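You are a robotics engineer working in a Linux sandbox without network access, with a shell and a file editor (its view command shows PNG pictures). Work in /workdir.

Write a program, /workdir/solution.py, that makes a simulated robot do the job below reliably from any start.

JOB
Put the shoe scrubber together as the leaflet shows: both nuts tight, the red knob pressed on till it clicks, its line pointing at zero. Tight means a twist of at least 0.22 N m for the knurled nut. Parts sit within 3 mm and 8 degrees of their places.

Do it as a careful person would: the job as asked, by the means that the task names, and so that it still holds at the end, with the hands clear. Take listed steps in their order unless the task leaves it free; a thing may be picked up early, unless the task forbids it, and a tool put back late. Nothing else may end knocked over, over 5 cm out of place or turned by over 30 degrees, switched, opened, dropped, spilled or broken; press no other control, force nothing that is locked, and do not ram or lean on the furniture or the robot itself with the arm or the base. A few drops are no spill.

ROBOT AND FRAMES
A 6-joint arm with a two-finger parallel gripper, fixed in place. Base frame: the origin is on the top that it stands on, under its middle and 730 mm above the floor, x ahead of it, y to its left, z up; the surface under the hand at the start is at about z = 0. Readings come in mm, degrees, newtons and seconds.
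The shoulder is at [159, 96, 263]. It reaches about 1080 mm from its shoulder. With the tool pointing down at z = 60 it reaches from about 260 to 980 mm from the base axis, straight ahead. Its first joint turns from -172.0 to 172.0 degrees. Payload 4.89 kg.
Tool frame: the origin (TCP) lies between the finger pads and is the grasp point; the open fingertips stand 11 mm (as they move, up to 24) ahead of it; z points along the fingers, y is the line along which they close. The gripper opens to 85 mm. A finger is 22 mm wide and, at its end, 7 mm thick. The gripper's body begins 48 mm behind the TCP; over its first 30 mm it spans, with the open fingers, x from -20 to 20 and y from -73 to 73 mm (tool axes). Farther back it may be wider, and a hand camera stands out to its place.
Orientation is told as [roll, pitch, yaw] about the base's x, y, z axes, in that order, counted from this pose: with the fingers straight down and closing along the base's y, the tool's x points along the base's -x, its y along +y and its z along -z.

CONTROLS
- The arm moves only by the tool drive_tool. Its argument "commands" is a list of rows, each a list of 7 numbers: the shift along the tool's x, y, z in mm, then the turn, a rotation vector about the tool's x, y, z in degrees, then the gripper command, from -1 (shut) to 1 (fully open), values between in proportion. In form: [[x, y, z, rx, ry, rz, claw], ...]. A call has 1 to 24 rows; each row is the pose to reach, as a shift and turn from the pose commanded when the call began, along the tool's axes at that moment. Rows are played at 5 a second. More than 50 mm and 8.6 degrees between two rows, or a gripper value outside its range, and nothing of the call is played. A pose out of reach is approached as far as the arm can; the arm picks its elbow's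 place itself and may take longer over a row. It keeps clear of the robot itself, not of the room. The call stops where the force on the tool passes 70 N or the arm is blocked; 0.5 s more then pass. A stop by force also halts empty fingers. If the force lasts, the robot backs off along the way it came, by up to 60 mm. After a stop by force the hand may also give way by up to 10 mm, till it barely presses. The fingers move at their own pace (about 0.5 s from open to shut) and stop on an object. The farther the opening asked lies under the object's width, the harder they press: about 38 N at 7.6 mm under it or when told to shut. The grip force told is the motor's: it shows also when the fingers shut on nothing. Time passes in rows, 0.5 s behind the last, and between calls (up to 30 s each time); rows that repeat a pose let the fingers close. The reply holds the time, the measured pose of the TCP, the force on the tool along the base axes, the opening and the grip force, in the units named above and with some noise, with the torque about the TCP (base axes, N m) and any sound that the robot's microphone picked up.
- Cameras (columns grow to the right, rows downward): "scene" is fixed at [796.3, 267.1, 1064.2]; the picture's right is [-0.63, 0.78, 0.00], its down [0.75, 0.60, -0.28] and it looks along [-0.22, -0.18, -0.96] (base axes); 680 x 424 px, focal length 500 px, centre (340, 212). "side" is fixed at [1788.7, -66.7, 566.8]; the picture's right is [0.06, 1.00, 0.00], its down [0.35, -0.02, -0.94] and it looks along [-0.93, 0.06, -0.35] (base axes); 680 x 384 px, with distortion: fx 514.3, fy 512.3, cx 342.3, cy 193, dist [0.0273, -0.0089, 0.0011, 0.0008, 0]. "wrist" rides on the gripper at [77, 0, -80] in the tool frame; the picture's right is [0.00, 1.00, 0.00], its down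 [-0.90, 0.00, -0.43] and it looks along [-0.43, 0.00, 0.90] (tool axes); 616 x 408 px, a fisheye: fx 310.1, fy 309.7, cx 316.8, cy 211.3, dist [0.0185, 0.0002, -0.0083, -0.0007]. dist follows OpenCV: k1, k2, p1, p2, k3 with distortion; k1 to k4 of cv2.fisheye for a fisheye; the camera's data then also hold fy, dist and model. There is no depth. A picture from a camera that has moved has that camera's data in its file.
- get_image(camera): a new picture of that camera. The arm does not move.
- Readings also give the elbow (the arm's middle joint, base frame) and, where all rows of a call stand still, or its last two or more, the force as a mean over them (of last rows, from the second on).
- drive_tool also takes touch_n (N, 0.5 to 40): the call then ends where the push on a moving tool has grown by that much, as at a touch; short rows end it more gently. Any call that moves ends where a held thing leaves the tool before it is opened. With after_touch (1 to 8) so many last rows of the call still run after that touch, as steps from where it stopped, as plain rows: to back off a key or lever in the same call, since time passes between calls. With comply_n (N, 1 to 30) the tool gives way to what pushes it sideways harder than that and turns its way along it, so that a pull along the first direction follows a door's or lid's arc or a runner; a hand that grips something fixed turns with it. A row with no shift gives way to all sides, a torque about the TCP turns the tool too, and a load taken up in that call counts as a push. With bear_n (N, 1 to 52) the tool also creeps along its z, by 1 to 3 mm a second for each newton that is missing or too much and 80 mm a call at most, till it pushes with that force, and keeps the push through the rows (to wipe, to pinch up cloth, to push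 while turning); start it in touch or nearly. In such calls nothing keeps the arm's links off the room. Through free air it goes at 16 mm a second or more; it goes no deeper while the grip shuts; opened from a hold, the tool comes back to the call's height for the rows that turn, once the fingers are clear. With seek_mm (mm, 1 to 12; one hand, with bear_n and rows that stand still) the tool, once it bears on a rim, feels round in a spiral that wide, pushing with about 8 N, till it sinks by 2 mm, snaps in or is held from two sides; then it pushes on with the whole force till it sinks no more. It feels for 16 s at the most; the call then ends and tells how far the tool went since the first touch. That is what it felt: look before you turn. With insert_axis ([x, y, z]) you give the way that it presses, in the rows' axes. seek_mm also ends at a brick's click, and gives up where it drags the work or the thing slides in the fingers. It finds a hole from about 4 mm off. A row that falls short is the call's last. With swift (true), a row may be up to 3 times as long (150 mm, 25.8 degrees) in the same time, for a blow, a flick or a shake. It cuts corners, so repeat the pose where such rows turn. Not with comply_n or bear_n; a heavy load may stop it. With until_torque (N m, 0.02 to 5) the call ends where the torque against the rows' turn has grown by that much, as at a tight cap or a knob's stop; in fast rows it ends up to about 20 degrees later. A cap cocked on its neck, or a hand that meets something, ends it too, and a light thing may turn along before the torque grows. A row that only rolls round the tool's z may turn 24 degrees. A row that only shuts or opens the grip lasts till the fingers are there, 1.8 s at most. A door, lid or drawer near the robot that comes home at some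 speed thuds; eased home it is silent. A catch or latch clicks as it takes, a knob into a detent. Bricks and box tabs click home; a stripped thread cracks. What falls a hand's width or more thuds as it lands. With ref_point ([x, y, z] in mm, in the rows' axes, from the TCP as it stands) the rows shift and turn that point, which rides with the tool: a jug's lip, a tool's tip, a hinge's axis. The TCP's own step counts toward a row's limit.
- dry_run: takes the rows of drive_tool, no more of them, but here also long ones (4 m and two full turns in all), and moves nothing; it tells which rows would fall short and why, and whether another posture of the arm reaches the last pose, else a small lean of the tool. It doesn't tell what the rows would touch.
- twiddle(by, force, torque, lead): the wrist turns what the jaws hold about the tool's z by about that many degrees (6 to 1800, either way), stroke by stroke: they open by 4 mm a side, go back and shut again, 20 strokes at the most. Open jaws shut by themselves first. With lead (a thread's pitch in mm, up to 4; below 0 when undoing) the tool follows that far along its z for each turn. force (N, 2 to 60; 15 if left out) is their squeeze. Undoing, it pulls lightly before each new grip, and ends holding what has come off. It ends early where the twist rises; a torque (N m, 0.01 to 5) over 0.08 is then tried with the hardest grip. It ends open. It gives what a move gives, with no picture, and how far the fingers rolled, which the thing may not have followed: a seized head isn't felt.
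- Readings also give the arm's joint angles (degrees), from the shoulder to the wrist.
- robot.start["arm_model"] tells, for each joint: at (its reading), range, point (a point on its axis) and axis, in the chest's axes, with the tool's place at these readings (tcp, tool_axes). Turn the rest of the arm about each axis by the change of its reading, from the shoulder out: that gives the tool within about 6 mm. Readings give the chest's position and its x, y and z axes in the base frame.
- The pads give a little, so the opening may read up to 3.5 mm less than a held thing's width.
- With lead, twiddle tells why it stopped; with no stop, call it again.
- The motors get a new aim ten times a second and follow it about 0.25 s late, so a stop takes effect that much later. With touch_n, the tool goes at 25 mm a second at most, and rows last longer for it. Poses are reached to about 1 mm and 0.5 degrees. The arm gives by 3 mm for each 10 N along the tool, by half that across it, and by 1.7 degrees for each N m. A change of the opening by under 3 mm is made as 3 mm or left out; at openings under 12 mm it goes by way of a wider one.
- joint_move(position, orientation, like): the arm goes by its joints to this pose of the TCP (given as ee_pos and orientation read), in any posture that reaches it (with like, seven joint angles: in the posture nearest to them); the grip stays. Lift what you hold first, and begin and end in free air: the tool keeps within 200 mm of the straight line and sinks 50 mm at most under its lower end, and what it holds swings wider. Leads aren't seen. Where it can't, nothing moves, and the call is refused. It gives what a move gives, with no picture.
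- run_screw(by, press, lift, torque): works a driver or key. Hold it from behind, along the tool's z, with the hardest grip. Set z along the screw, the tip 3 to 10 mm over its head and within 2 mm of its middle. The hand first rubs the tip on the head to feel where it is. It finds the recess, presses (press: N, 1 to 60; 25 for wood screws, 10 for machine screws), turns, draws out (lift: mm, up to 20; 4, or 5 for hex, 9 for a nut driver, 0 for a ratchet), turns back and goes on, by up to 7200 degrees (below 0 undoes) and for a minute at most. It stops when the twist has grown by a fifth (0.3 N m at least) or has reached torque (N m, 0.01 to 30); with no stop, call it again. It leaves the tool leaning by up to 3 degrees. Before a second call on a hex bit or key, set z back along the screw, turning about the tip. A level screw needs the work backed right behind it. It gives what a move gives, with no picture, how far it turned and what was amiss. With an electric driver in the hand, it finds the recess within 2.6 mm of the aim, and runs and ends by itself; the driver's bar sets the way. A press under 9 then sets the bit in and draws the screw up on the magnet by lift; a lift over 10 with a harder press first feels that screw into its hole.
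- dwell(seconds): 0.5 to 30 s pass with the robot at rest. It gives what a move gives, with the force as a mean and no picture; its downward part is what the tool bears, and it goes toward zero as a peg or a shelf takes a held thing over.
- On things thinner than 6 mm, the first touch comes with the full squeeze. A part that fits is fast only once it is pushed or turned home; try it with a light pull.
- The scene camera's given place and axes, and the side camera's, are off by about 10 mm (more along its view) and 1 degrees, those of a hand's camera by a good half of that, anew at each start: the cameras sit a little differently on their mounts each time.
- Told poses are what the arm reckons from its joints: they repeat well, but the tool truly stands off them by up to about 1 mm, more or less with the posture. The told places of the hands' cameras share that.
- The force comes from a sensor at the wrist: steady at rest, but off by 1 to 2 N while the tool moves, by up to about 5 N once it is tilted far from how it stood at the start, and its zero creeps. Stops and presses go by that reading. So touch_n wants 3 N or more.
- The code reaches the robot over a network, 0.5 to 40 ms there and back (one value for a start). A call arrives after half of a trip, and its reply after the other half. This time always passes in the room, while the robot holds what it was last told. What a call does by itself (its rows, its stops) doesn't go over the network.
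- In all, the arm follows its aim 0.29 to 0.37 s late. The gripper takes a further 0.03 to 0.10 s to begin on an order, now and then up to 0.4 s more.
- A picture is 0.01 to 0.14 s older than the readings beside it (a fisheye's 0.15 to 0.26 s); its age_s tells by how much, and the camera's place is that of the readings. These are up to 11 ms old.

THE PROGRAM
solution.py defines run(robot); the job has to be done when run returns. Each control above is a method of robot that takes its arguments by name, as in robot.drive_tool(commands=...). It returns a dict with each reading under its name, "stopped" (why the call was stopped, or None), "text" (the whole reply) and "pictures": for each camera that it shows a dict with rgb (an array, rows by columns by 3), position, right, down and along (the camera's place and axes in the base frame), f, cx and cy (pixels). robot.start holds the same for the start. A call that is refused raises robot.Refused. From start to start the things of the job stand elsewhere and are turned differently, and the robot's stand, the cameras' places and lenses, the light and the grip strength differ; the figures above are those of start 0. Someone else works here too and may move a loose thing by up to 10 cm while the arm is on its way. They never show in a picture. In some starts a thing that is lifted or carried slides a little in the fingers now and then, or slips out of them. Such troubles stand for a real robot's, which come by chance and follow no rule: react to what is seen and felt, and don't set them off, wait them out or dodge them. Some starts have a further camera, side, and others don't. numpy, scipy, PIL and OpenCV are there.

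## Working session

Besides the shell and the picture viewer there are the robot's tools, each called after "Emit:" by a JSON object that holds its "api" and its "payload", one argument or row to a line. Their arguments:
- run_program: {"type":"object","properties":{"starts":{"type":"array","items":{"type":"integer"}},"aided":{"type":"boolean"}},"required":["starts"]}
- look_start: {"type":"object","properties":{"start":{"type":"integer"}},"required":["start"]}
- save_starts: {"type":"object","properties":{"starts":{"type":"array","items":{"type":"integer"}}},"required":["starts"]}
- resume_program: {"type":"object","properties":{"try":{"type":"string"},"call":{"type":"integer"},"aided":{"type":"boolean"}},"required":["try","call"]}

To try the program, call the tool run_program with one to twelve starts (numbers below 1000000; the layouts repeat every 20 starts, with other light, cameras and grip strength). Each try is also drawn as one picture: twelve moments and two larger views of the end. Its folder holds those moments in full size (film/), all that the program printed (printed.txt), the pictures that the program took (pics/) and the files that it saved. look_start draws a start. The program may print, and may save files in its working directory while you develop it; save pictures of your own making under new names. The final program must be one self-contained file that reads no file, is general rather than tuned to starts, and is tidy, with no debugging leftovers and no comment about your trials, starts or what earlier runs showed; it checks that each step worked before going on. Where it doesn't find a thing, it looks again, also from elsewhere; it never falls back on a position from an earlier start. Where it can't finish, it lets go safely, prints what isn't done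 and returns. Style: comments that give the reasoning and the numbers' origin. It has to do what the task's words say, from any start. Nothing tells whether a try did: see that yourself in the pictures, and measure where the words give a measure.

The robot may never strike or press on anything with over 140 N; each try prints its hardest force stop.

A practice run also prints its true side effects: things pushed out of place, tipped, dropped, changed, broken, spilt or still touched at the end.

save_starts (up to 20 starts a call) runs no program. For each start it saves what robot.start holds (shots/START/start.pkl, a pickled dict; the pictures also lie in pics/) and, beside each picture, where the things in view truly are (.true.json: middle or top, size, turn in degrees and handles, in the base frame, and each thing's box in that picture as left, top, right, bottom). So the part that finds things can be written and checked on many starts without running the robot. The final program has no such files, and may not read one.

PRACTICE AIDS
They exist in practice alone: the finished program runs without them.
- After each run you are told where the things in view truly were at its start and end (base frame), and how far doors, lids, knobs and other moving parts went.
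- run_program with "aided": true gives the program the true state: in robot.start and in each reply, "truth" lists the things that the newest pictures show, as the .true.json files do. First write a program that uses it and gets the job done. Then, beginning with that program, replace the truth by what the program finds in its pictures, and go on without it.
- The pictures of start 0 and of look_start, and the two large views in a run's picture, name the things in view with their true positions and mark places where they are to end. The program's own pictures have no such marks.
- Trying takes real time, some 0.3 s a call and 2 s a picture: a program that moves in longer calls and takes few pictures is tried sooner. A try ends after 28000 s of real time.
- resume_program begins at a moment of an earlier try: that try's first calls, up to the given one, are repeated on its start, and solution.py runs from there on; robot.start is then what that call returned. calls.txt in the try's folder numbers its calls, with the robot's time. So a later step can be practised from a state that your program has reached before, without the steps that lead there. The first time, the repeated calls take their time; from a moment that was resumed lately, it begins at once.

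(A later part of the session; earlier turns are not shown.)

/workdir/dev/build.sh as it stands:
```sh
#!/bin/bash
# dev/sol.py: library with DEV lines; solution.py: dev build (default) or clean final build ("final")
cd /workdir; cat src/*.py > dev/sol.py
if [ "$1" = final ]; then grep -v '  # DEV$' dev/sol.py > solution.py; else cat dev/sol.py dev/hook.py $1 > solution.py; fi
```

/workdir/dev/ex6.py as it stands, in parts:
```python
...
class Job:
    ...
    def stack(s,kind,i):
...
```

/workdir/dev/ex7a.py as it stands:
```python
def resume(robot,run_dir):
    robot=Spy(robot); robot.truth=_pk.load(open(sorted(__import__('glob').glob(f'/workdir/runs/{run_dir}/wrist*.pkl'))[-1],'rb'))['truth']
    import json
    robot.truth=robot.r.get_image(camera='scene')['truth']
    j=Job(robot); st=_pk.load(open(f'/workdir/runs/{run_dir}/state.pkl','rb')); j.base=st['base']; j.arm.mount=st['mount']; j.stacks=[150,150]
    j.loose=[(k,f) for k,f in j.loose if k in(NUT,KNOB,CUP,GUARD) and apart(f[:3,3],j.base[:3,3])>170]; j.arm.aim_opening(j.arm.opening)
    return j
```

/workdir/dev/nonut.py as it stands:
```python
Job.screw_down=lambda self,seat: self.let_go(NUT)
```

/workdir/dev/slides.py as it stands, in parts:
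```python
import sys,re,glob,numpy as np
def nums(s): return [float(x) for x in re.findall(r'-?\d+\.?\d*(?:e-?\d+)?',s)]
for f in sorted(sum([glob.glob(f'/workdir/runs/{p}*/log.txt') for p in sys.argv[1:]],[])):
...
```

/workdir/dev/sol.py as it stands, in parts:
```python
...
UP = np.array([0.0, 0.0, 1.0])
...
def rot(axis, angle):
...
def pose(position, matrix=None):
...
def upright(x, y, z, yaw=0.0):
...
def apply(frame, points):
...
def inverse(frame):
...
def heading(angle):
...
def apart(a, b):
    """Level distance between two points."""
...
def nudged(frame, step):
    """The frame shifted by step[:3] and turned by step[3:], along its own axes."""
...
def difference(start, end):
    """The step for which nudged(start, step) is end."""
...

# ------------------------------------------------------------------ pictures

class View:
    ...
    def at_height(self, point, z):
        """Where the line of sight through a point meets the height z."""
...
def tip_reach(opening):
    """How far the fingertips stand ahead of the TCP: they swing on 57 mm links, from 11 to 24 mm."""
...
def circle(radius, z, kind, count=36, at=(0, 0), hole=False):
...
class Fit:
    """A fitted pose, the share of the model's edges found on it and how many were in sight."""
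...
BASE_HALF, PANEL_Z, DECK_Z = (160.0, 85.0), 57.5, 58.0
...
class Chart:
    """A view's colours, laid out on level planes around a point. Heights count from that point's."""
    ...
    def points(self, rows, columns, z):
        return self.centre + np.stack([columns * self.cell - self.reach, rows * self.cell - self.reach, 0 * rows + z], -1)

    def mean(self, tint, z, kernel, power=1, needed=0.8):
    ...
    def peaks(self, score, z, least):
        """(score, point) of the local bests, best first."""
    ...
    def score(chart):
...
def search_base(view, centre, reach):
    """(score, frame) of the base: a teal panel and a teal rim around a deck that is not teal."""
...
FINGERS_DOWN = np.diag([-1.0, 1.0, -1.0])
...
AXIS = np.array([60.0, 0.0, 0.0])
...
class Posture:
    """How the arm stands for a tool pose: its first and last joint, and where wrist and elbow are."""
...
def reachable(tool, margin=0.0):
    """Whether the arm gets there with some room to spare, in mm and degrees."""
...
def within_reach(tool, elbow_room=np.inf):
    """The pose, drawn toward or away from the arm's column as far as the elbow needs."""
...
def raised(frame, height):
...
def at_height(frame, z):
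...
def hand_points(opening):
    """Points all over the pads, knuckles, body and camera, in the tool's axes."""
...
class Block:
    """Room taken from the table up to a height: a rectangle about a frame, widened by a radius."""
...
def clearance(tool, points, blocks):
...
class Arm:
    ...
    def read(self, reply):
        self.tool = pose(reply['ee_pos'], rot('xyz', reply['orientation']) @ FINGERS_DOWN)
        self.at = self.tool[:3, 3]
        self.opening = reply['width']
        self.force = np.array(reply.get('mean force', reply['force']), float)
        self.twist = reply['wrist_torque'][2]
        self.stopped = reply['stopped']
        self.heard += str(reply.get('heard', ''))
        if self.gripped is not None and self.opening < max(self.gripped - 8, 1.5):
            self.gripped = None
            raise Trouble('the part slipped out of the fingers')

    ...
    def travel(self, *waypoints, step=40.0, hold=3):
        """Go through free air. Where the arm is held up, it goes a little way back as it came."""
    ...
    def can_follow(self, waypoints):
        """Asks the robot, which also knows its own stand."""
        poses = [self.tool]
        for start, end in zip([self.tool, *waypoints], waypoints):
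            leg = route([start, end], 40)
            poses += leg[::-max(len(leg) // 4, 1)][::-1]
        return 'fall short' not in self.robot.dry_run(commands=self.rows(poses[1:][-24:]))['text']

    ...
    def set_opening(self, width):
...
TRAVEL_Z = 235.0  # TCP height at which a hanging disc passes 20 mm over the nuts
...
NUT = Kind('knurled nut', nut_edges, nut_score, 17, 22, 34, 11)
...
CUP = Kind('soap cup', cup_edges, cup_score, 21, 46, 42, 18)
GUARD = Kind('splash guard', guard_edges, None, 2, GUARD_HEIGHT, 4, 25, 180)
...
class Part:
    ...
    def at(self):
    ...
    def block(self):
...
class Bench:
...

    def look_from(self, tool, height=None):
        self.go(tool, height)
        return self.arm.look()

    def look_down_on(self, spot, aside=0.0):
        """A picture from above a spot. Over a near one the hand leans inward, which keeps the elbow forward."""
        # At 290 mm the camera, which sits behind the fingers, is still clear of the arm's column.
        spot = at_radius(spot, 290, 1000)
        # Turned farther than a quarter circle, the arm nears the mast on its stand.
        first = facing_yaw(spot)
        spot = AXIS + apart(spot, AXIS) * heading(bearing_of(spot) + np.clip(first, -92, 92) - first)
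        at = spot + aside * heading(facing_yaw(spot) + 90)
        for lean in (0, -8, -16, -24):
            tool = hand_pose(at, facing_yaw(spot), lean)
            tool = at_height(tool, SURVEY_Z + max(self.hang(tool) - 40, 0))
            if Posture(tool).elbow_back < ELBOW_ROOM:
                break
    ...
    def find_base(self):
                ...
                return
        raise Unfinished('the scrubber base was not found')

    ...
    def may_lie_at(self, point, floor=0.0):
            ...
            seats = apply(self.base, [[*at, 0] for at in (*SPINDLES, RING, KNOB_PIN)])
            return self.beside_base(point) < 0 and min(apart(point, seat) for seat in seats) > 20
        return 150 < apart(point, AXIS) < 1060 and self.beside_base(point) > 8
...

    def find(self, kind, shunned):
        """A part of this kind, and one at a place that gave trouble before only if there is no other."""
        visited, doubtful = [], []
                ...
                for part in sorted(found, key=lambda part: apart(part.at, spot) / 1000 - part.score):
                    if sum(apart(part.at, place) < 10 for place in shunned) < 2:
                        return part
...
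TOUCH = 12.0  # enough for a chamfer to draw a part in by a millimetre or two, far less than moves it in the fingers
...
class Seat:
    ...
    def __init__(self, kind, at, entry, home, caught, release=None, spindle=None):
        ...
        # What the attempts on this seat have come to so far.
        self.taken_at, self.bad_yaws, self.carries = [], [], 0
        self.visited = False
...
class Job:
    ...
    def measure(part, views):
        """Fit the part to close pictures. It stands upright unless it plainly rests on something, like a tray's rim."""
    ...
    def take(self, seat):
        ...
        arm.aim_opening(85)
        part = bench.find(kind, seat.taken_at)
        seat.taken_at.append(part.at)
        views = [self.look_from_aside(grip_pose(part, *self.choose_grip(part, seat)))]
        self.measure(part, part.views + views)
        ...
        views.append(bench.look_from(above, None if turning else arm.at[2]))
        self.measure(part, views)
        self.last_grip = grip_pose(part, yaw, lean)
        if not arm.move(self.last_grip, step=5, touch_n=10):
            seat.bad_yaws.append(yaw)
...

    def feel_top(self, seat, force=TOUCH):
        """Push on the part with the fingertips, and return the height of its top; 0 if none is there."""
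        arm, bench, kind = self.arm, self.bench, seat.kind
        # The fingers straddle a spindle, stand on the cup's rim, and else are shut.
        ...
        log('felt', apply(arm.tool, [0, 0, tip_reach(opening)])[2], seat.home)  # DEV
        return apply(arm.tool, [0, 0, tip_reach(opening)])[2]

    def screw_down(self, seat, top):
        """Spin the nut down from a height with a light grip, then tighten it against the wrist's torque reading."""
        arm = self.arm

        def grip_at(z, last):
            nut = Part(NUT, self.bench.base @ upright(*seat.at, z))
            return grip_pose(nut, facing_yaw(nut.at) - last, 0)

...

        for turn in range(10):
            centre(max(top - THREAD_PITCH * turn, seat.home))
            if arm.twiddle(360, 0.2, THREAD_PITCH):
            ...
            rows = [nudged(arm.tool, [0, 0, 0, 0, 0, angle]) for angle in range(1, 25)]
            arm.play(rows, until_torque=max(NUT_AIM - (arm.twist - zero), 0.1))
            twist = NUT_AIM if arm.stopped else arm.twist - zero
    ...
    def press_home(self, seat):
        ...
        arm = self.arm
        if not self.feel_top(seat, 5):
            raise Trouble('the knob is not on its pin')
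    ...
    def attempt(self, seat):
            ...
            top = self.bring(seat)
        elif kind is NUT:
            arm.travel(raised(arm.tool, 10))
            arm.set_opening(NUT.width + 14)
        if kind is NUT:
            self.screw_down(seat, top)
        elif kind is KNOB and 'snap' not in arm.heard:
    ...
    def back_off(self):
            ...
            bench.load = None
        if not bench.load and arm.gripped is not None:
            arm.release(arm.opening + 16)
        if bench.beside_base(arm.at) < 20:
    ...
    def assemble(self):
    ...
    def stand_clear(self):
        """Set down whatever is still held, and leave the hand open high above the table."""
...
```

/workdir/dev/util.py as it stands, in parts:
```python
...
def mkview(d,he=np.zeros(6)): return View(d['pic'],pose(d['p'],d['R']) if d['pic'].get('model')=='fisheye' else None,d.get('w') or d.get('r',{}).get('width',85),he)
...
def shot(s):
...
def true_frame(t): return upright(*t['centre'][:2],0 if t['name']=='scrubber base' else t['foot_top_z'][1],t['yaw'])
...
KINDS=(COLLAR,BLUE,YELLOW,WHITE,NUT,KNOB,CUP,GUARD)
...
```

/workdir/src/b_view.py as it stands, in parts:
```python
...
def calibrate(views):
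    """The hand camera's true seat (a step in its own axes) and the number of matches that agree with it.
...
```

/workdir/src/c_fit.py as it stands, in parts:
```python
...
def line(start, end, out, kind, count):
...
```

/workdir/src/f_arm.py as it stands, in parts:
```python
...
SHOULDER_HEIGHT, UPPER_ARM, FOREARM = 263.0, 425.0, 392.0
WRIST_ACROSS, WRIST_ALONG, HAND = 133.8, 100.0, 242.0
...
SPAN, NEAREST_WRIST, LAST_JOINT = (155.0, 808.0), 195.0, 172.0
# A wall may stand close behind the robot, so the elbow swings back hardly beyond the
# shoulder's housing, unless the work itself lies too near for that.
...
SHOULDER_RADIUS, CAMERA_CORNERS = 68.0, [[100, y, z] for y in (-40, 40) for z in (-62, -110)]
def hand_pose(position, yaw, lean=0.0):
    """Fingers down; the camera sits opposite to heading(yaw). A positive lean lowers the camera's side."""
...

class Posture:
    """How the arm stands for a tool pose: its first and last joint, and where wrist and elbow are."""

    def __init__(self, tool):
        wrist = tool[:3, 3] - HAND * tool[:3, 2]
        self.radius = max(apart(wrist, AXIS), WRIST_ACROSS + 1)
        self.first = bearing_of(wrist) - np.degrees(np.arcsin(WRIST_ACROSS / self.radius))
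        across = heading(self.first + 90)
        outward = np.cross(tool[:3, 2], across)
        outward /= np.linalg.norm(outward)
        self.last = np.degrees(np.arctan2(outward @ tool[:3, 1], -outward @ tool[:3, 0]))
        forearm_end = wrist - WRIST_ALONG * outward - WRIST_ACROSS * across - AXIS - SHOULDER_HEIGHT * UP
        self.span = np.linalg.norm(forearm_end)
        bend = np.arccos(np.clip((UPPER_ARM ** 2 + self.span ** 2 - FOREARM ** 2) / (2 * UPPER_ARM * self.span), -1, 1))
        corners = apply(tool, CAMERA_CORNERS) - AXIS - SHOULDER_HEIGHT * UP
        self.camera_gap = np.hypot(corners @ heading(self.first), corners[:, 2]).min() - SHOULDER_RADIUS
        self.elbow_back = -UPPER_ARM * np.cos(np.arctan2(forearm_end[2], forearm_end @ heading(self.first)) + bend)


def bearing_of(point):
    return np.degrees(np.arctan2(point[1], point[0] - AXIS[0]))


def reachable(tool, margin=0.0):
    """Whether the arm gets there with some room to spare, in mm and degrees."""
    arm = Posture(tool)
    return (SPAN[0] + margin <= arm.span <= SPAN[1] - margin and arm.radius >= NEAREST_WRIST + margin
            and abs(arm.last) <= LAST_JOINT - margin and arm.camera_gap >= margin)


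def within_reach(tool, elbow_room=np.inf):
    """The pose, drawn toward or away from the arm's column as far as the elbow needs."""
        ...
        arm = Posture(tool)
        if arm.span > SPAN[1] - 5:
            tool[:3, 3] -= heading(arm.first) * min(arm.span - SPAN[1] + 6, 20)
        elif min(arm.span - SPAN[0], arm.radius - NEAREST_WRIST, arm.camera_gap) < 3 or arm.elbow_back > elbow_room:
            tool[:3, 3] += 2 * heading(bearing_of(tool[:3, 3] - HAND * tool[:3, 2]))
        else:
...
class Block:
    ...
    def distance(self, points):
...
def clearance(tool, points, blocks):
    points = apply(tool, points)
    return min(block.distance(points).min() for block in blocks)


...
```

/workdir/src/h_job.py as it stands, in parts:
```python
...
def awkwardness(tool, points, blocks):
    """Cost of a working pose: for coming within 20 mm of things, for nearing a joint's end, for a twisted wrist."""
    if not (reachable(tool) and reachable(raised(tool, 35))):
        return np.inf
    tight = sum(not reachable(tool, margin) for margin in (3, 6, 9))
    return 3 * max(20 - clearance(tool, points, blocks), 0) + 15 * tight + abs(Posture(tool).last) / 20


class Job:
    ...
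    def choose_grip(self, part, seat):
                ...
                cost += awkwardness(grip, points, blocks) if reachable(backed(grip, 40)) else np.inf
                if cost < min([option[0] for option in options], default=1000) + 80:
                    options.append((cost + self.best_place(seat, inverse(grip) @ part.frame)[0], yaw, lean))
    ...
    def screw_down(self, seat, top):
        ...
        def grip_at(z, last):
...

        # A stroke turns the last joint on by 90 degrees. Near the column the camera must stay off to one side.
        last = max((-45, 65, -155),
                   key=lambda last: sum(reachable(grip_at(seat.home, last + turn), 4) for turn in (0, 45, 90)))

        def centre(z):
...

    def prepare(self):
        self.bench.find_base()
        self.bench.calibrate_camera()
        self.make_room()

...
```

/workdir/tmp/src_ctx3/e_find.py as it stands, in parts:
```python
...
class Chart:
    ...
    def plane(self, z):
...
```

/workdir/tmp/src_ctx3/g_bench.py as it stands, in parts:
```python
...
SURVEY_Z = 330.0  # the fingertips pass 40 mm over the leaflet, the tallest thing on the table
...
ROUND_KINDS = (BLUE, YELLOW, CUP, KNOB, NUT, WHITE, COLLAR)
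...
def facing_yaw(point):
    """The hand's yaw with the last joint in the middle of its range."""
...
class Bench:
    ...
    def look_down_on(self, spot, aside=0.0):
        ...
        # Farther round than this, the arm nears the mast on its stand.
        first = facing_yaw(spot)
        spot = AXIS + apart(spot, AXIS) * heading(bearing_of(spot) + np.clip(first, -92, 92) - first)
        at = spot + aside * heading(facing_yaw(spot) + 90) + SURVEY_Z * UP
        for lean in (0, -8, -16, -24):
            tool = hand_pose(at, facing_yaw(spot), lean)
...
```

```bash
cd /workdir && python - <<'E'
p='/workdir/src/h_job.py'; s=open(p).read()
def rep(a,b):
    global s
    assert s.count(a)==1,a
    s=s.replace(a,b)
rep('''    def feel_top(self, seat, force=TOUCH):
        """Push on the part with the fingertips, and return the height of its top; 0 if none is there."""
''','''    def touch_top(self, seat, force):
        """Lower the fingertips onto the part, and return the height of its top; 0 if none is there."""
''')
rep('''        return apply(arm.tool, [0, 0, tip_reach(opening)])[2]

''','''        return apply(arm.tool, [0, 0, tip_reach(opening)])[2]

    def feel_top(self, seat):
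        """The height of the part's top, after a push that sends it home if it only sticks."""
        top = self.touch_top(seat, TOUCH)
        self.arm.travel(within_reach(at_height(self.arm.tool, TRAVEL_Z)), step=15)
        return top

''')
rep("if not self.feel_top(seat, 5):","if not self.touch_top(seat, 5):")
rep('''        elif kind is NUT:
            arm.travel(raised(arm.tool, 10))
            arm.set_opening(NUT.width + 14)
''','')
rep('''        for turn in range(10):
''','''        arm.set_opening(NUT.width + 14)
        for turn in range(10):
''')
rep("        if not bench.load and arm.gripped is not None:\n","        if not bench.load and arm.claw == -1:\n")
rep("self.taken_at, self.bad_yaws","self.false_finds, self.bad_yaws")
rep('''        part = bench.find(kind, seat.taken_at)
        seat.taken_at.append(part.at)
''','''        part = bench.find(kind, seat.false_finds)
        seat.false_finds.append(part.at)  # till the close pictures bear it out
''')
rep('''        self.measure(part, views)
        self.last_grip''','''        self.measure(part, views)
        seat.false_finds.pop()
        self.last_grip''')
open(p,'w').write(s)
p='/workdir/src/g_bench.py'; s=open(p).read()
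rep('''"""A part of this kind, and one at a place that gave trouble before only if there is no other."""''','''"""A part of this kind; from a place that has twice proved false only if there is no other."""''')
rep("def find(self, kind, shunned)","def find(self, kind, false_finds)"); rep("for place in shunned","for place in false_finds")
open(p,'w').write(s)
p='/workdir/src/e_find.py'; s=open(p).read()
rep('''        return self.centre + np.stack([columns * self.cell - self.reach, rows * self.cell - self.reach, 0 * rows + z], -1)
''','''        return self.centre + np.stack([columns, rows, 0 * rows], -1) * self.cell + [-self.reach, -self.reach, z]
''')
open(p,'w').write(s)
E
dev/build.sh dev/nonut.py
cat > dev/kinsim.py <<'E'
# kinematic dry run of the whole job on true layouts; reports clearances to leaflet, clutter, parts, window, mast
from util import *
import sol, types, collections
sol.log=lambda *a:None; sol.TRUTH=lambda *a:''
def things(s):
    out={}
    for k in (s,s+20):
        for cam,(v,T) in shot(k).items():
            for t in T:
                if t.get('centre') and not any(n==t['name'] and apart(c,t['centre'])<20 for n,c in out): out[(t['name'],tuple(t['centre']))]=t
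    for run in glob.glob('/workdir/runs/*_start*'):
        if int(run.split('start')[1])%20==s:
            for f in sorted(glob.glob(run+'/wrist*.pkl'))[:14]:
                for t in pickle.load(open(f,'rb')).get('truth') or []:
                    if t.get('centre') and 'leaflet' in t['name'] and not any(n==t['name'] for n,c in out): out[(t['name'],tuple(t['centre']))]=t
    return list(out.values())
class Fake:
    class Refused(Exception): pass
    def __init__(s,n):
        s.start=pickle.load(open(f'/workdir/shots/{n}/start.pkl','rb')); s.tool=pose(s.start['ee_pos'],rot('xyz',s.start['orientation'])@FINGERS_DOWN); s.w=85; s.trace=[]; s.rows=0
    def reply(s,**k):
        return dict(ee_pos=s.tool[:3,3],orientation=Rotation.from_matrix(s.tool[:3,:3]@FINGERS_DOWN).as_euler('xyz',degrees=True),width=s.w,force=[0,0,0],wrist_torque=[0,0,0],**{'stopped':None,**k})
    def drive_tool(s,commands,**o):
        t0=s.tool; assert len(commands)<=24
        for r in commands:
            t=nudged(t0,r[:6]); d=difference(s.tool,t); assert np.linalg.norm(d[:3])<50 and np.linalg.norm(d[3:])<8.6,d
            w=(r[6]+1)*42.5; k=s.job.to_do[0].kind if s.job.to_do else CUP
            s.w=w if w>0 else (12 if s.job.bench.stacks[0]==DECK_Z and abs(t[2,3]-133)<6 else k.width)
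            s.tool=t; s.note(); s.rows+=1
        return s.reply(stopped='x' if o.get('touch_n')==5 or 'until_torque' in o else None,heard='snap' if len(commands)==3 and abs(commands[0][2]-2)<.3 else '')
    def note(s):
        b=s.job.bench; import traceback
        s.trace.append((s.tool,s.w,b.load and (b.load.kind,b.load.held),list(s.left),'/'.join([f.name for f in traceback.extract_stack(limit=9) if 'sol' in f.filename and f.name not in('play','move','travel','go','look_from','persist')][-2:]),len(s.job.to_do)))
    def twiddle(s,**k):
        t=s.tool
        for a in (30,60,90,0): s.tool=nudged(t,[0,0,0,0,0,a]); s.note()
        return s.reply(stopped='x')
    def dry_run(s,commands): return {'text':'' if all(reachable(nudged(s.tool,r[:6]),-2) for r in commands) else 'fall short'}
    def get_image(s,camera): return {'pictures':{camera:s.start['pictures'][camera]}}
def sim(n):
    L=n%20; T=things(L); K={k.name:k for k in KINDS}; base=[true_frame([t for t in T if t['name']=='scrubber base'][0])]
    r=Fake(n); r.left=[Part(K[t['name']],true_frame(t)) for t in T if t['name'] in K]; assert len(r.left)==13,len(r.left)
    job=r.job=Job(r); bench=job.bench
    sol.fit_edges=lambda views,model,frame,*a,**k:Fit(frame,1,100); sol.square_turn=lambda *a:0; sol.edges_as_seen=lambda *a:None
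    sol.calibrate=lambda v:(np.zeros(6),999); sol.search_base=lambda *a:(1,base[0] if bench.base is None else bench.base)
    def survey(spot,floor):
        for a in(-45,45): bench.look_down_on(spot,a)
        seen=[p for p in r.left if apart(p.at,spot)<240]; bench.loose=seen+[p for p in bench.loose if p not in seen]; return seen
    bench.survey=survey
    class L2(sol._Load):
        def __init__(s,part,view): super().__init__(part,view); r.left[:]=[p for p in r.left if p is not part]
    sol.Load=L2
    job.assemble(); job.stand_clear()
    worst=collections.defaultdict(lambda:(1e9,''))
    def note(k,v,w):
        if v<worst[k][0]: worst[k]=(v,w)
    leaf=[t for t in T if 'leaflet' in t['name']]; other=[t for t in T if t['name'] not in K and not any(w in t['name'] for w in('leaflet','tray','base'))]
    for tool,w,load,left,where,todo in r.trace:
        where=f'{where}:{13-todo}'; P=hand_points(w)
        if load:
            k,held=load; P=np.vstack([P,apply(held,np.linspace([-99,0,-110],[99,0,-110],15) if k is GUARD else circle(k.radius,-k.height,0,16)[:,:3])])
        for t in leaf: note('leaf',clearance(tool,P,[Block(upright(*t['centre'][:2],0,t['yaw']),265,0,(210,96))]),where)
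        for t in other:
            z=t.get('size') or [260,260,2*t['centre'][2]]
            note('clutter',clearance(tool,P,[Block(upright(*t['centre'][:2],0,t.get('yaw',0)),t['centre'][2]+z[2]/2,0,(z[0]/2,z[1]/2))]),where+t['name'])
        far=[p.block() for p in left if apart(p.at,tool[:3,3])>(30 if p.kind is not GUARD else 40)]
        if far: note('parts',clearance(tool,P,far),where)
        a=Posture(tool); note('reach',min(a.span-155,808-a.span,a.radius-195,172-abs(a.last),a.camera_gap),where); note('j1',117+a.first,where)
        sh=AXIS+137*heading(a.first+90); el=sh-a.elbow_back*heading(a.first); arm=np.linspace(sh,el,12)
        note('mast',min(apart(p,AXIS+[-140,-170,0]) for p in arm)-60-20,where)
        if L in(3,6,11,16): note('window',(arm[:,0]-AXIS[0]).min()+177,where)
        if L in(0,1,4,5,8,19): note('window',252-((arm-AXIS)@heading(141)).max(),where)
    print(n,'rows',r.rows,'' if leaf else 'NOLEAF',' | '.join(f'{k} {v:.0f}'+(f' {w}' if v<{'reach':0,'parts':8}.get(k,30) else '') for k,(v,w) in worst.items()),flush=True)
sol._Load=sol.Load
for n in map(int,sys.argv[1:]):
    try: sim(n)
    except Exception as e:
        import traceback; print(n,'EXC',traceback.format_exc()[-500:])
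E
cd dev && (time python kinsim.py 0 1 2 3 4 5 6 7 8 9 > ../tmp/k1.txt 2>&1 &  python kinsim.py 10 11 12 13 14 15 16 17 18 19 > ../tmp/k2.txt 2>&1; wait); cat ../tmp/k1.txt ../tmp/k2.txt | cut -c1-260
```

```text
0 rows 2025  leaf 0 find_base/look_down_on:0 | clutter 46 | parts 19 | reach 9 | j1 71 | mast 167 | window 107
1 rows 2050  leaf 32 | parts 19 | reach 5 | j1 79 | mast 178 | window 106
2 rows 1977  leaf 0 bring/carry:12 | clutter 49 | parts 19 | reach 5 | j1 26 look_down_on:11 | mast 194
3 rows 1960  leaf 0 bring/take:7 | parts 19 | reach 5 | j1 127 | mast 107 | window 33
4 rows 2015  leaf 67 | clutter 29 bring/carry:10pink t-shirt | parts 21 | reach 6 | j1 81 | mast 158 | window 109
5 rows 1987  leaf 0 bring/carry:12 | parts 20 | reach 5 | j1 80 | mast 178 | window 105
6 rows 1991  leaf 6 find_base/look_down_on:0 | parts 20 | reach 5 | j1 102 | mast 104 | window 33
7 rows 2048  leaf 29 bring/carry:10 | parts 10 | reach 5 | j1 6 find_base/look_down_on:0 | mast 125
8 rows 2020  leaf 40 | clutter 33 | parts 20 | reach 6 | j1 80 | mast 164 | window 100
9 rows 2044  leaf 0 prepare/calibrate_camera:0 | parts 20 | reach 9 | j1 27 look_down_on:11 | mast 139
10 rows 2054  leaf 0 bring/carry:10 | clutter 54 | parts 8 bring/carry:3 | reach 3 | j1 11 take/look_from_aside:11 | mast 144
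11 rows 2005  leaf 0 bring/carry:11 | parts 20 | reach 5 | j1 103 | mast 107 | window 32
12 rows 2036  leaf 36 | parts 17 | reach 5 | j1 15 bring/take:11 | mast 158
13 rows 1994  leaf 7 bring/carry:10 | parts 17 | reach 5 | j1 25 look_down_on:11 | mast 190
14 rows 1972 NOLEAF clutter 54 | parts 18 | reach 5 | j1 4 find_base/look_down_on:0 | mast 161
15 rows 2033  leaf 0 bring/carry:10 | parts 14 | reach 1 | j1 7 find_base/look_down_on:0 | mast 130
16 rows 2110  leaf 1 find_base/look_down_on:0 | clutter 47 | parts 20 | reach 5 | j1 126 | mast 109 | window 33
17 rows 2054  leaf 0 take/look_from_aside:7 | parts 13 | reach 5 | j1 14 bring/take:9 | mast 155
18 rows 2239  leaf 0 bring/carry:11 | clutter 51 | parts 18 | reach -14 screw_down/centre:8 | j1 9 bring/take:11 | mast 151
19 rows 1991  leaf 21 bring/take:7 | parts 20 | reach 5 | j1 80 | mast 178 | window 105
real	6m43.424s
user	6m39.222s
sys	0m1.322s
```

```bash
cd /workdir && sed -i 's/return self.beside_base(point) < 0 and/return self.beside_base(point) < 1 and/; s/"""Level distance from the base.s outline; below zero over the base."""/"""Level distance from the base; zero over it."""/' src/g_bench.py && dev/build.sh dev/nonut.py && cd dev && cat > leafmap.py <<'E'
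from util import *
import kinsim_things as KT
ims=[]
for s in range(20):
    T=KT.things(s); im=np.full((330,330,3),255,np.uint8); px=lambda p:(int(165-p[1]/6.5),int(250-p[0]/4.5*0.69))
    for t in T:
        z=t.get('size') or [200,200,90]; f=upright(*t['centre'][:2],0,t.get('yaw',0)); c=apply(f,[[x*z[0]/2,y*z[1]/2,0] for x,y in((1,1),(1,-1),(-1,-1),(-1,1))])
        col=(0,0,255) if 'leaflet' in t['name'] else (160,120,0) if 'base' in t['name'] else (255,0,255) if 'guard' in t['name'] else (120,120,120)
        cv2.polylines(im,[np.array([px(p) for p in c])],True,col,1,cv2.LINE_AA)
        if 'leaflet' in t['name']: cv2.line(im,px(c[1]),px(c[2]),col,3)
    cv2.circle(im,px(AXIS),10,(0,0,0),1); cv2.circle(im,px(AXIS),int(450/6.5),(0,180,0),1); cv2.putText(im,str(s),(5,20),0,.6,(0,0,0),2); ims.append(im[70:300])
cv2.imwrite('../tmp/leafmap.png',np.vstack([np.hstack(ims[i:i+5]) for i in range(0,20,5)]))
E
python - <<'E'
s=open('kinsim.py').read(); a=s.index('def things'); b=s.index('class Fake')
open('kinsim_things.py','w').write('from util import *\nimport functools,os\n'+s[a:b].replace('def things(s)','def _things(s)')+'''
def things(s):
    f=f'/workdir/tmp/things{s}.json'
    if not os.path.exists(f): json.dump(_things(s),open(f,'w'))
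    return json.load(open(f))
''')
open('kinsim.py','w').write(s[:a]+'from kinsim_things import things\n'+s[b:])
E
python leafmap.py
```

```text
(no output)
```

View /workdir/tmp/leafmap.png

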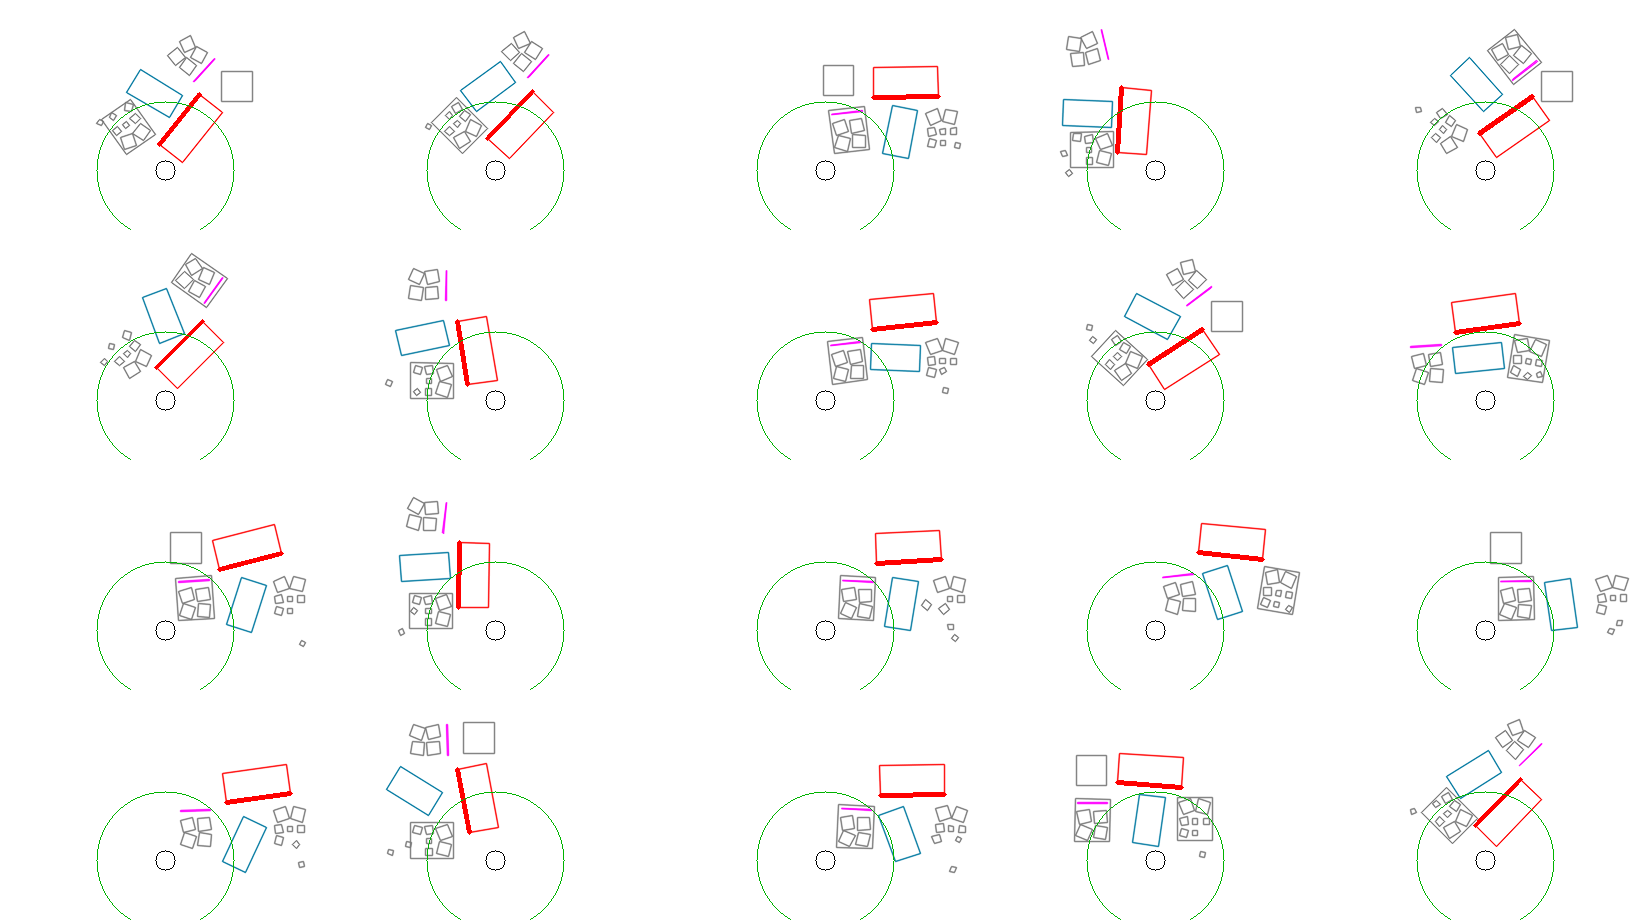

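```bash
cd /workdir/dev && python - <<'E'
s=open('kinsim.py').read()
s=s.replace("note('leaf',clearance(tool,P,[Block(upright(*t['centre'][:2],0,t['yaw']),265,0,(210,96))]),where)","""
            q=apply(inverse(upright(*t['centre'][:2],0,t['yaw']))@tool,P); side=np.maximum(np.abs(q[:,0])-210,0)
            d=np.max([(-(q[:,1]+96)*265+q[:,2]*130)/295,((q[:,1]-96)*265+q[:,2]*40)/268,q[:,2]-265],0)
            note('leaf',np.where(side>0,np.hypot(side,np.maximum(d,0)),d).min(),where)""")
s=s.replace("import traceback\n        s.trace","import sys\n        s.trace").replace("; import traceback\n","\n")
s=s.replace("[f.name for f in traceback.extract_stack(limit=9) if 'sol' in f.filename and f.name not in('play','move','travel','go','look_from','persist')][-2:]","stack()")
s=s.replace("class Fake:","""def stack():
    f=sys._getframe(); o=[]
    while f and len(o)<2:
        if 'sol' in f.f_code.co_filename and f.f_code.co_name not in('play','move','travel','go','look_from','persist'): o.insert(0,f.f_code.co_name)
        f=f.f_back
    return o
class Fake:""")
open('kinsim.py','w').write(s)
E
python -c "
import cProfile,pstats,sys
sys.argv=['kinsim.py','3']
cProfile.run(open('kinsim.py').read(),'../tmp/prof')
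pstats.Stats('../tmp/prof').sort_stats('cumtime').print_stats(22)" | cut -c1-130 | grep -v '^$' | head -32
```

```text
3 rows 1960  leaf 37 | parts 19 | reach 5 | j1 127 | mast 107 | window 33
Thu Dec 31 01:23:07 2026    ../tmp/prof
         43664987 function calls (43616477 primitive calls) in 51.708 seconds
   Ordered by: cumulative time
   List reduced from 2667 to 22 due to restriction <22>
   ncalls  tottime  percall  cumtime  percall filename:lineno(function)
    518/1    0.006    0.000   51.708   51.708 {built-in method builtins.exec}
        1    0.121    0.121   51.268   51.268 <string>:35(sim)
        1    0.000    0.000   48.630   48.630 /workdir/dev/sol.py:1739(assemble)
       14    0.000    0.000   48.630    3.474 /workdir/dev/sol.py:1725(persist)
       13    0.000    0.000   48.532    3.733 /workdir/dev/sol.py:1657(attempt)
       13    0.000    0.000   48.111    3.701 /workdir/dev/sol.py:1535(bring)
       13    0.001    0.000   47.353    3.643 /workdir/dev/sol.py:1412(take)
       26    0.063    0.002   44.525    1.713 /workdir/dev/sol.py:1367(choose_grip)
    38473    0.150    0.000   39.352    0.001 /workdir/dev/sol.py:1342(awkwardness)
64783/32831    0.122    0.000   38.272    0.001 {built-in method builtins.min}
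     3427    0.019    0.000   37.067    0.011 /workdir/dev/sol.py:1361(best_place)
    36944    0.106    0.000   33.928    0.001 /workdir/dev/sol.py:1364(<genexpr>)
   238048    6.026    0.000   21.953    0.000 /workdir/dev/sol.py:679(__init__)
    39626    0.035    0.000   19.586    0.000 /workdir/dev/sol.py:789(clearance)
   363128    0.238    0.000   19.074    0.000 /workdir/dev/sol.py:791(<genexpr>)
   323777    9.095    0.000   18.258    0.000 /workdir/dev/sol.py:783(distance)
   192649    0.264    0.000   17.906    0.000 /workdir/dev/sol.py:699(reachable)
    43232    0.043    0.000   10.256    0.000 {built-in method builtins.sum}
   147264    0.060    0.000   10.207    0.000 /workdir/dev/sol.py:1346(<genexpr>)
```

```bash
cd /workdir && python - <<'E'
def rep(a,b):
    global s
    assert s.count(a)==1,a
    s=s.replace(a,b)
p='/workdir/src/f_arm.py'; s=open(p).read()
a=s.index('class Posture'); b=s.index('def bearing_of')
s=s[:a]+'''class Posture:
    """How the arm stands for a tool pose: its first and last joint, and where wrist and elbow are."""

    def __init__(self, tool):
        wrist = tool[:3, 3] - HAND * tool[:3, 2]
        radius = max(apart(wrist, AXIS), WRIST_ACROSS + 1)
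        self.first = bearing_of(wrist) - np.degrees(np.arcsin(WRIST_ACROSS / radius))
        ahead, across = heading(self.first), heading(self.first + 90)
        # The wrist's middle link is square to the fingers and lies in the arm's plane.
        link = (tool[:3, 2] @ ahead) * UP - tool[2, 2] * ahead
        link /= np.linalg.norm(link)
        self.last = np.degrees(np.arctan2(link @ tool[:3, 1], -link @ tool[:3, 0]))
        shoulder = AXIS + SHOULDER_HEIGHT * UP
        forearm_end = wrist - WRIST_ALONG * link - WRIST_ACROSS * across - shoulder
        span = np.linalg.norm(forearm_end)
        bend = np.arccos(min((UPPER_ARM ** 2 + span ** 2 - FOREARM ** 2) / (2 * UPPER_ARM * span), 1))
        self.elbow_back = -UPPER_ARM * np.cos(np.arctan2(forearm_end[2], forearm_end @ ahead) + bend)
        corners = apply(tool, CAMERA_CORNERS) - shoulder
        camera_gap = np.hypot(corners @ ahead, corners[:, 2]).min() - SHOULDER_RADIUS
        # How far the arm is from being too stretched or too folded, and from any limit at all.
        self.outward = SPAN[1] - span
        self.inward = min(span - SPAN[0], radius - NEAREST_WRIST, camera_gap)
        self.spare = min(self.outward, self.inward, LAST_JOINT - abs(self.last))


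'''+s[b:]
a=s.index('def reachable'); b=s.index('def within_reach')
s=s[:a]+'''def reachable(tool, margin=0.0):
    """Whether the arm gets there with some room to spare, in mm and degrees."""
    return Posture(tool).spare >= margin


'''+s[b:]
rep('''        if arm.span > SPAN[1] - 5:
            tool[:3, 3] -= heading(arm.first) * min(arm.span - SPAN[1] + 6, 20)
        elif min(arm.span - SPAN[0], arm.radius - NEAREST_WRIST, arm.camera_gap) < 3 or arm.elbow_back > elbow_room:
''','''        if arm.outward < 5:
            tool[:3, 3] -= heading(arm.first) * min(6 - arm.outward, 20)
        elif arm.inward < 3 or arm.elbow_back > elbow_room:
''')
rep('''    points = apply(tool, points)
    return min(block.distance(points).min() for block in blocks)
''','''    """Least distance of points in the tool's axes from the blocks, as far as it is under 50 mm."""
    points = apply(tool, points)
    reach = np.linalg.norm(points[:, :2] - tool[:2, 3], axis=1).max() + 50
    near = [block for block in blocks if block.distance(tool[:3, 3] * [1, 1, 0]) < reach]
    return min([50, *[block.distance(points).min() for block in near]])
''')
open(p,'w').write(s)
p='/workdir/src/h_job.py'; s=open(p).read()
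rep('''    if not (reachable(tool) and reachable(raised(tool, 35))):
        return np.inf
    tight = sum(not reachable(tool, margin) for margin in (3, 6, 9))
    return 3 * max(20 - clearance(tool, points, blocks), 0) + 15 * tight + abs(Posture(tool).last) / 20
''','''    arm = Posture(tool)
    if arm.spare < 0 or not reachable(raised(tool, 35)):
        return np.inf
    return 3 * max(20 - clearance(tool, points, blocks), 0) + 5 * max(9 - arm.spare, 0) + abs(arm.last) / 20
''')
rep("default=1000) + 80:","default=1000) + 30:")
open(p,'w').write(s)
E
dev/build.sh dev/nonut.py; cd dev; sed -i "s/min(a.span-155,808-a.span,a.radius-195,172-abs(a.last),a.camera_gap)/a.spare/" kinsim.py; python - <<'E'
from util import *
t=hand_pose([496.6,-260,265.9],0.1); a=Posture(t); print(a.first,a.last,a.elbow_back)
t=hand_pose([245.8,358.4,44.2],44.9,12); a=Posture(t); print(a.first,a.last,a.elbow_back,'exp 43.4 -1.5',-425*np.sin(np.radians(22.7)))
E
(time python kinsim.py 0 1 2 3 4 5 6 7 8 9 > ../tmp/k1.txt 2>&1 &  python kinsim.py 10 11 12 13 14 15 16 17 18 19 > ../tmp/k2.txt 2>&1; wait) 2>&1 | grep real; cat ../tmp/k1.txt ../tmp/k2.txt | cut -c1-260
```

```text
-46.040601539093984 -46.14060153909398 -41.02398849134988
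42.98848589782487 -1.8697729136703067 -178.93139619072224 exp 43.4 -1.5 -164.0100679878354
real	2m11.558s
0 rows 2028  leaf 12 find_base/look_down_on:0 | clutter 46 | parts 19 | reach 9 | j1 71 | mast 167 | window 107
1 rows 2049  leaf 62 | parts 19 | reach 5 | j1 79 | mast 178 | window 106
2 rows 1979  leaf 69 | clutter 49 | parts 19 | reach 5 | j1 26 find/look_down_on:11 | mast 194
3 rows 1960  leaf 37 | parts 19 | reach 5 | j1 127 | mast 107 | window 33
4 rows 2015  leaf 86 | clutter 29 bring/carry:10pink t-shirt | parts 21 | reach 6 | j1 81 | mast 158 | window 109
5 rows 1986  leaf 47 | parts 20 | reach 5 | j1 80 | mast 178 | window 105
6 rows 1989  leaf 6 find_base/look_down_on:0 | parts 20 | reach 5 | j1 102 | mast 106 | window 33
7 rows 2048  leaf 107 | parts 10 | reach 5 | j1 6 find_base/look_down_on:0 | mast 125
8 rows 2015  leaf 59 | clutter 33 | parts 20 | reach 6 | j1 80 | mast 164 | window 100
9 rows 2047  leaf 98 | parts 20 | reach 7 | j1 27 find/look_down_on:11 | mast 139
10 rows 2054  leaf 88 | clutter 50 | parts 8 bring/carry:3 | reach 3 | j1 11 take/look_from_aside:11 | mast 144
11 rows 2005  leaf 48 | parts 20 | reach 5 | j1 103 | mast 107 | window 32
12 rows 2024  leaf 112 | parts 17 | reach 5 | j1 15 bring/take:11 | mast 158
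13 rows 1994  leaf 81 | parts 17 | reach 5 | j1 25 find/look_down_on:11 | mast 190
14 rows 1972 NOLEAF clutter 50 | parts 18 | reach 5 | j1 4 find_base/look_down_on:0 | mast 161
15 rows 2033  leaf 81 | parts 14 | reach 1 | j1 7 find_base/look_down_on:0 | mast 130
16 rows 2111  leaf 82 | clutter 47 | parts 20 | reach 5 | j1 126 | mast 109 | window 33
17 rows 2055  leaf 79 | parts 13 | reach 5 | j1 14 bring/take:9 | mast 155
18 rows 2239  leaf 35 | clutter 50 | parts 18 | reach -14 screw_down/centre:8 | j1 9 bring/take:11 | mast 151
19 rows 1990  leaf 47 | parts 20 | reach 5 | j1 80 | mast 178 | window 106
```

```bash
cd /workdir && python - <<'E'
def rep(a,b):
    global s
    assert s.count(a)==1,a
    s=s.replace(a,b)
p='/workdir/src/f_arm.py'; s=open(p).read()
rep("LAST_JOINT - abs(self.last))","LAST_JOINT - abs(self.last), self.first - MAST_AT)")
rep('''# A wall may stand close''','''# With the first joint turned farther right than this, the forearm meets the mast on the robot's stand.
MAST_AT = -113.0
# A wall may stand close''')
open(p,'w').write(s)
p='/workdir/src/g_bench.py'; s=open(p).read()
rep('''        # Turned farther than a quarter circle, the arm nears the mast on its stand.
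        first = facing_yaw(spot)
        spot = AXIS + apart(spot, AXIS) * heading(bearing_of(spot) + np.clip(first, -92, 92) - first)
''','''        first = facing_yaw(spot)
        turn_back = np.clip(first, MAST_AT + 20, -MAST_AT - 20) - first
        spot = AXIS + apart(spot, AXIS) * heading(bearing_of(spot) + turn_back)
''')
open(p,'w').write(s)
p='/workdir/src/h_job.py'; s=open(p).read()
rep('''        # A stroke turns the last joint on by 90 degrees. Near the column the camera must stay off to one side.
        last = max((-45, 65, -155),
                   key=lambda last: sum(reachable(grip_at(seat.home, last + turn), 4) for turn in (0, 45, 90)))
''','''        def room_from(last):
            swept = np.linspace(*np.sort([Posture(arm.tool).last, last, last + 90])[[0, 2]], 12)
            return min(4, *[Posture(grip_at(seat.home, angle)).spare for angle in swept])

        # A stroke turns the last joint on by 90 degrees. Near the column the camera must stay off to one side.
        last = max((-45, 65, -155), key=room_from)
''')
rep('''    def prepare(self):
''','''    def prepare(self):
        # Nothing is known of the table yet, so the hand first rises above all that may stand on it.
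        self.arm.travel(within_reach(at_height(self.arm.tool, max(SURVEY_Z, self.arm.at[2]))))
''')
open(p,'w').write(s)
E
dev/build.sh dev/nonut.py; cd dev; (python kinsim.py 0 6 26 23 31 36 > ../tmp/k1.txt 2>&1 &  python kinsim.py 18 38 10 14 17 29 > ../tmp/k2.txt 2>&1; wait); cat ../tmp/k1.txt ../tmp/k2.txt | cut -c1-260
python - <<'E'
from util import *
import resource,sol
sol.log=lambda *a:None; sol.TRUTH=lambda *a:''
rss=lambda:resource.getrusage(resource.RUSAGE_SELF).ru_maxrss//1024
print('import',rss())
v,T=shot(3)['scene']; t=time.time()
c=Chart(v,[432,440,0],750)
for k in ROUND_KINDS: print(k.name,[(round(a,2),p[:2]) for a,p in c.peaks(k.score(c),0,.4)[:2]])
print('scene',rss(),time.time()-t); del c
print(search_base(v,[400,400,0],700)[1][:3,3],rss())
V=[mkview(d) for d in load('019_start103')[2:9]]; print(calibrate(V),rss())
for s in range(40):
    st=pickle.load(open(f'/workdir/shots/{s}/start.pkl','rb')); t=pose(st['ee_pos'],rot('xyz',st['orientation'])@FINGERS_DOWN)
    print(s,round(Posture(t).first),round(Posture(at_height(t,330)).elbow_back),end='; ')
E
```

```text
0 rows 2032  leaf 26 assemble/prepare:0 | clutter 46 | parts 19 | reach 9 | j1 71 | mast 167 | window 107
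6 rows 1994  leaf 30 | parts 20 | reach 5 | j1 102 | mast 106 | window 33
26 rows 1991  leaf 90 | parts 20 | reach 5 | j1 127 | mast 106 | window 33
23 rows 1963  leaf 37 | parts 19 | reach 5 | j1 127 | mast 107 | window 33
31 rows 1970  leaf 48 | parts 20 | reach 5 | j1 128 | mast 81 | window 24 assemble/prepare:0
36 rows 2070  leaf 114 | clutter 47 | parts 20 | reach 5 | j1 126 | mast 109 | window 33
18 rows 2248  leaf 35 | clutter 50 | parts 18 | reach 4 | j1 9 bring/take:11 | mast 151
38 rows 2251  leaf 35 | clutter 50 | parts 18 | reach 4 | j1 9 bring/take:11 | mast 151
10 rows 2058  leaf 88 | clutter 50 | parts 8 bring/carry:3 | reach 3 | j1 11 take/look_from_aside:11 | mast 144
14 rows 1980 NOLEAF clutter 50 | parts 18 | reach -0 assemble/prepare:0 | j1 4 assemble/prepare:0 | mast 161
17 rows 2060  leaf 79 | parts 13 | reach 5 | j1 14 bring/take:9 | mast 155
29 rows 2051  leaf 98 | parts 20 | reach 7 | j1 27 find/look_down_on:11 | mast 139
import 89
blue brush disc [(1.0, array([909.5, 387.5])), (1.0, array([137. , 292.5]))]
yellow brush disc [(1.0, array([782., 465.])), (0.99, array([807., 365.]))]
soap cup [(0.7, array([124.5, 395. ]))]
speed knob [(0.86, array([ 39.5, 520. ]))]
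knurled nut [(0.91, array([169.5, 555. ])), (0.74, array([189.5, 390. ]))]
white brush disc [(1.0, array([242. , 292.5])), (0.99, array([887., 490.]))]
seal collar [(0.96, array([262., 390.])), (0.9, array([274.5, 470. ]))]
scene 200 0.9827089309692383
[430. 405.   0.] 200
(array([ 6.07, -4.11,  5.62, -0.24,  0.54, -0.07]), 1745) 240
0 -46 -16; 1 -38 81; 2 -30 -56; 3 62 -51; 4 -25 -161; 5 -30 -97; 6 -15 88; 7 -111 -282; 8 34 62; 9 -13 130; 10 -81 36; 11 -14 91; 12 -81 75; 13 -79 -74; 14 -113 18; 15 -110 -281; 16 12 -99; 17 -75 -63; 18 -40 130; 19 -12 -8; 20 29 162; 21 -11 36; 22 -68 31; 23 64 -53; 24 -50 -50; 25 -9 83; 26 62 11; 27 -59 -83; 28 -36 -64; 29 -29 56; 30 -61 44; 31 67 68; 32 -113 -283; 33 -97 -45; 34 -49 4; 35 -117 -287; 36 44 -2; 37 -118 -289; 38 32 -46; 39 -27 -14; 
```

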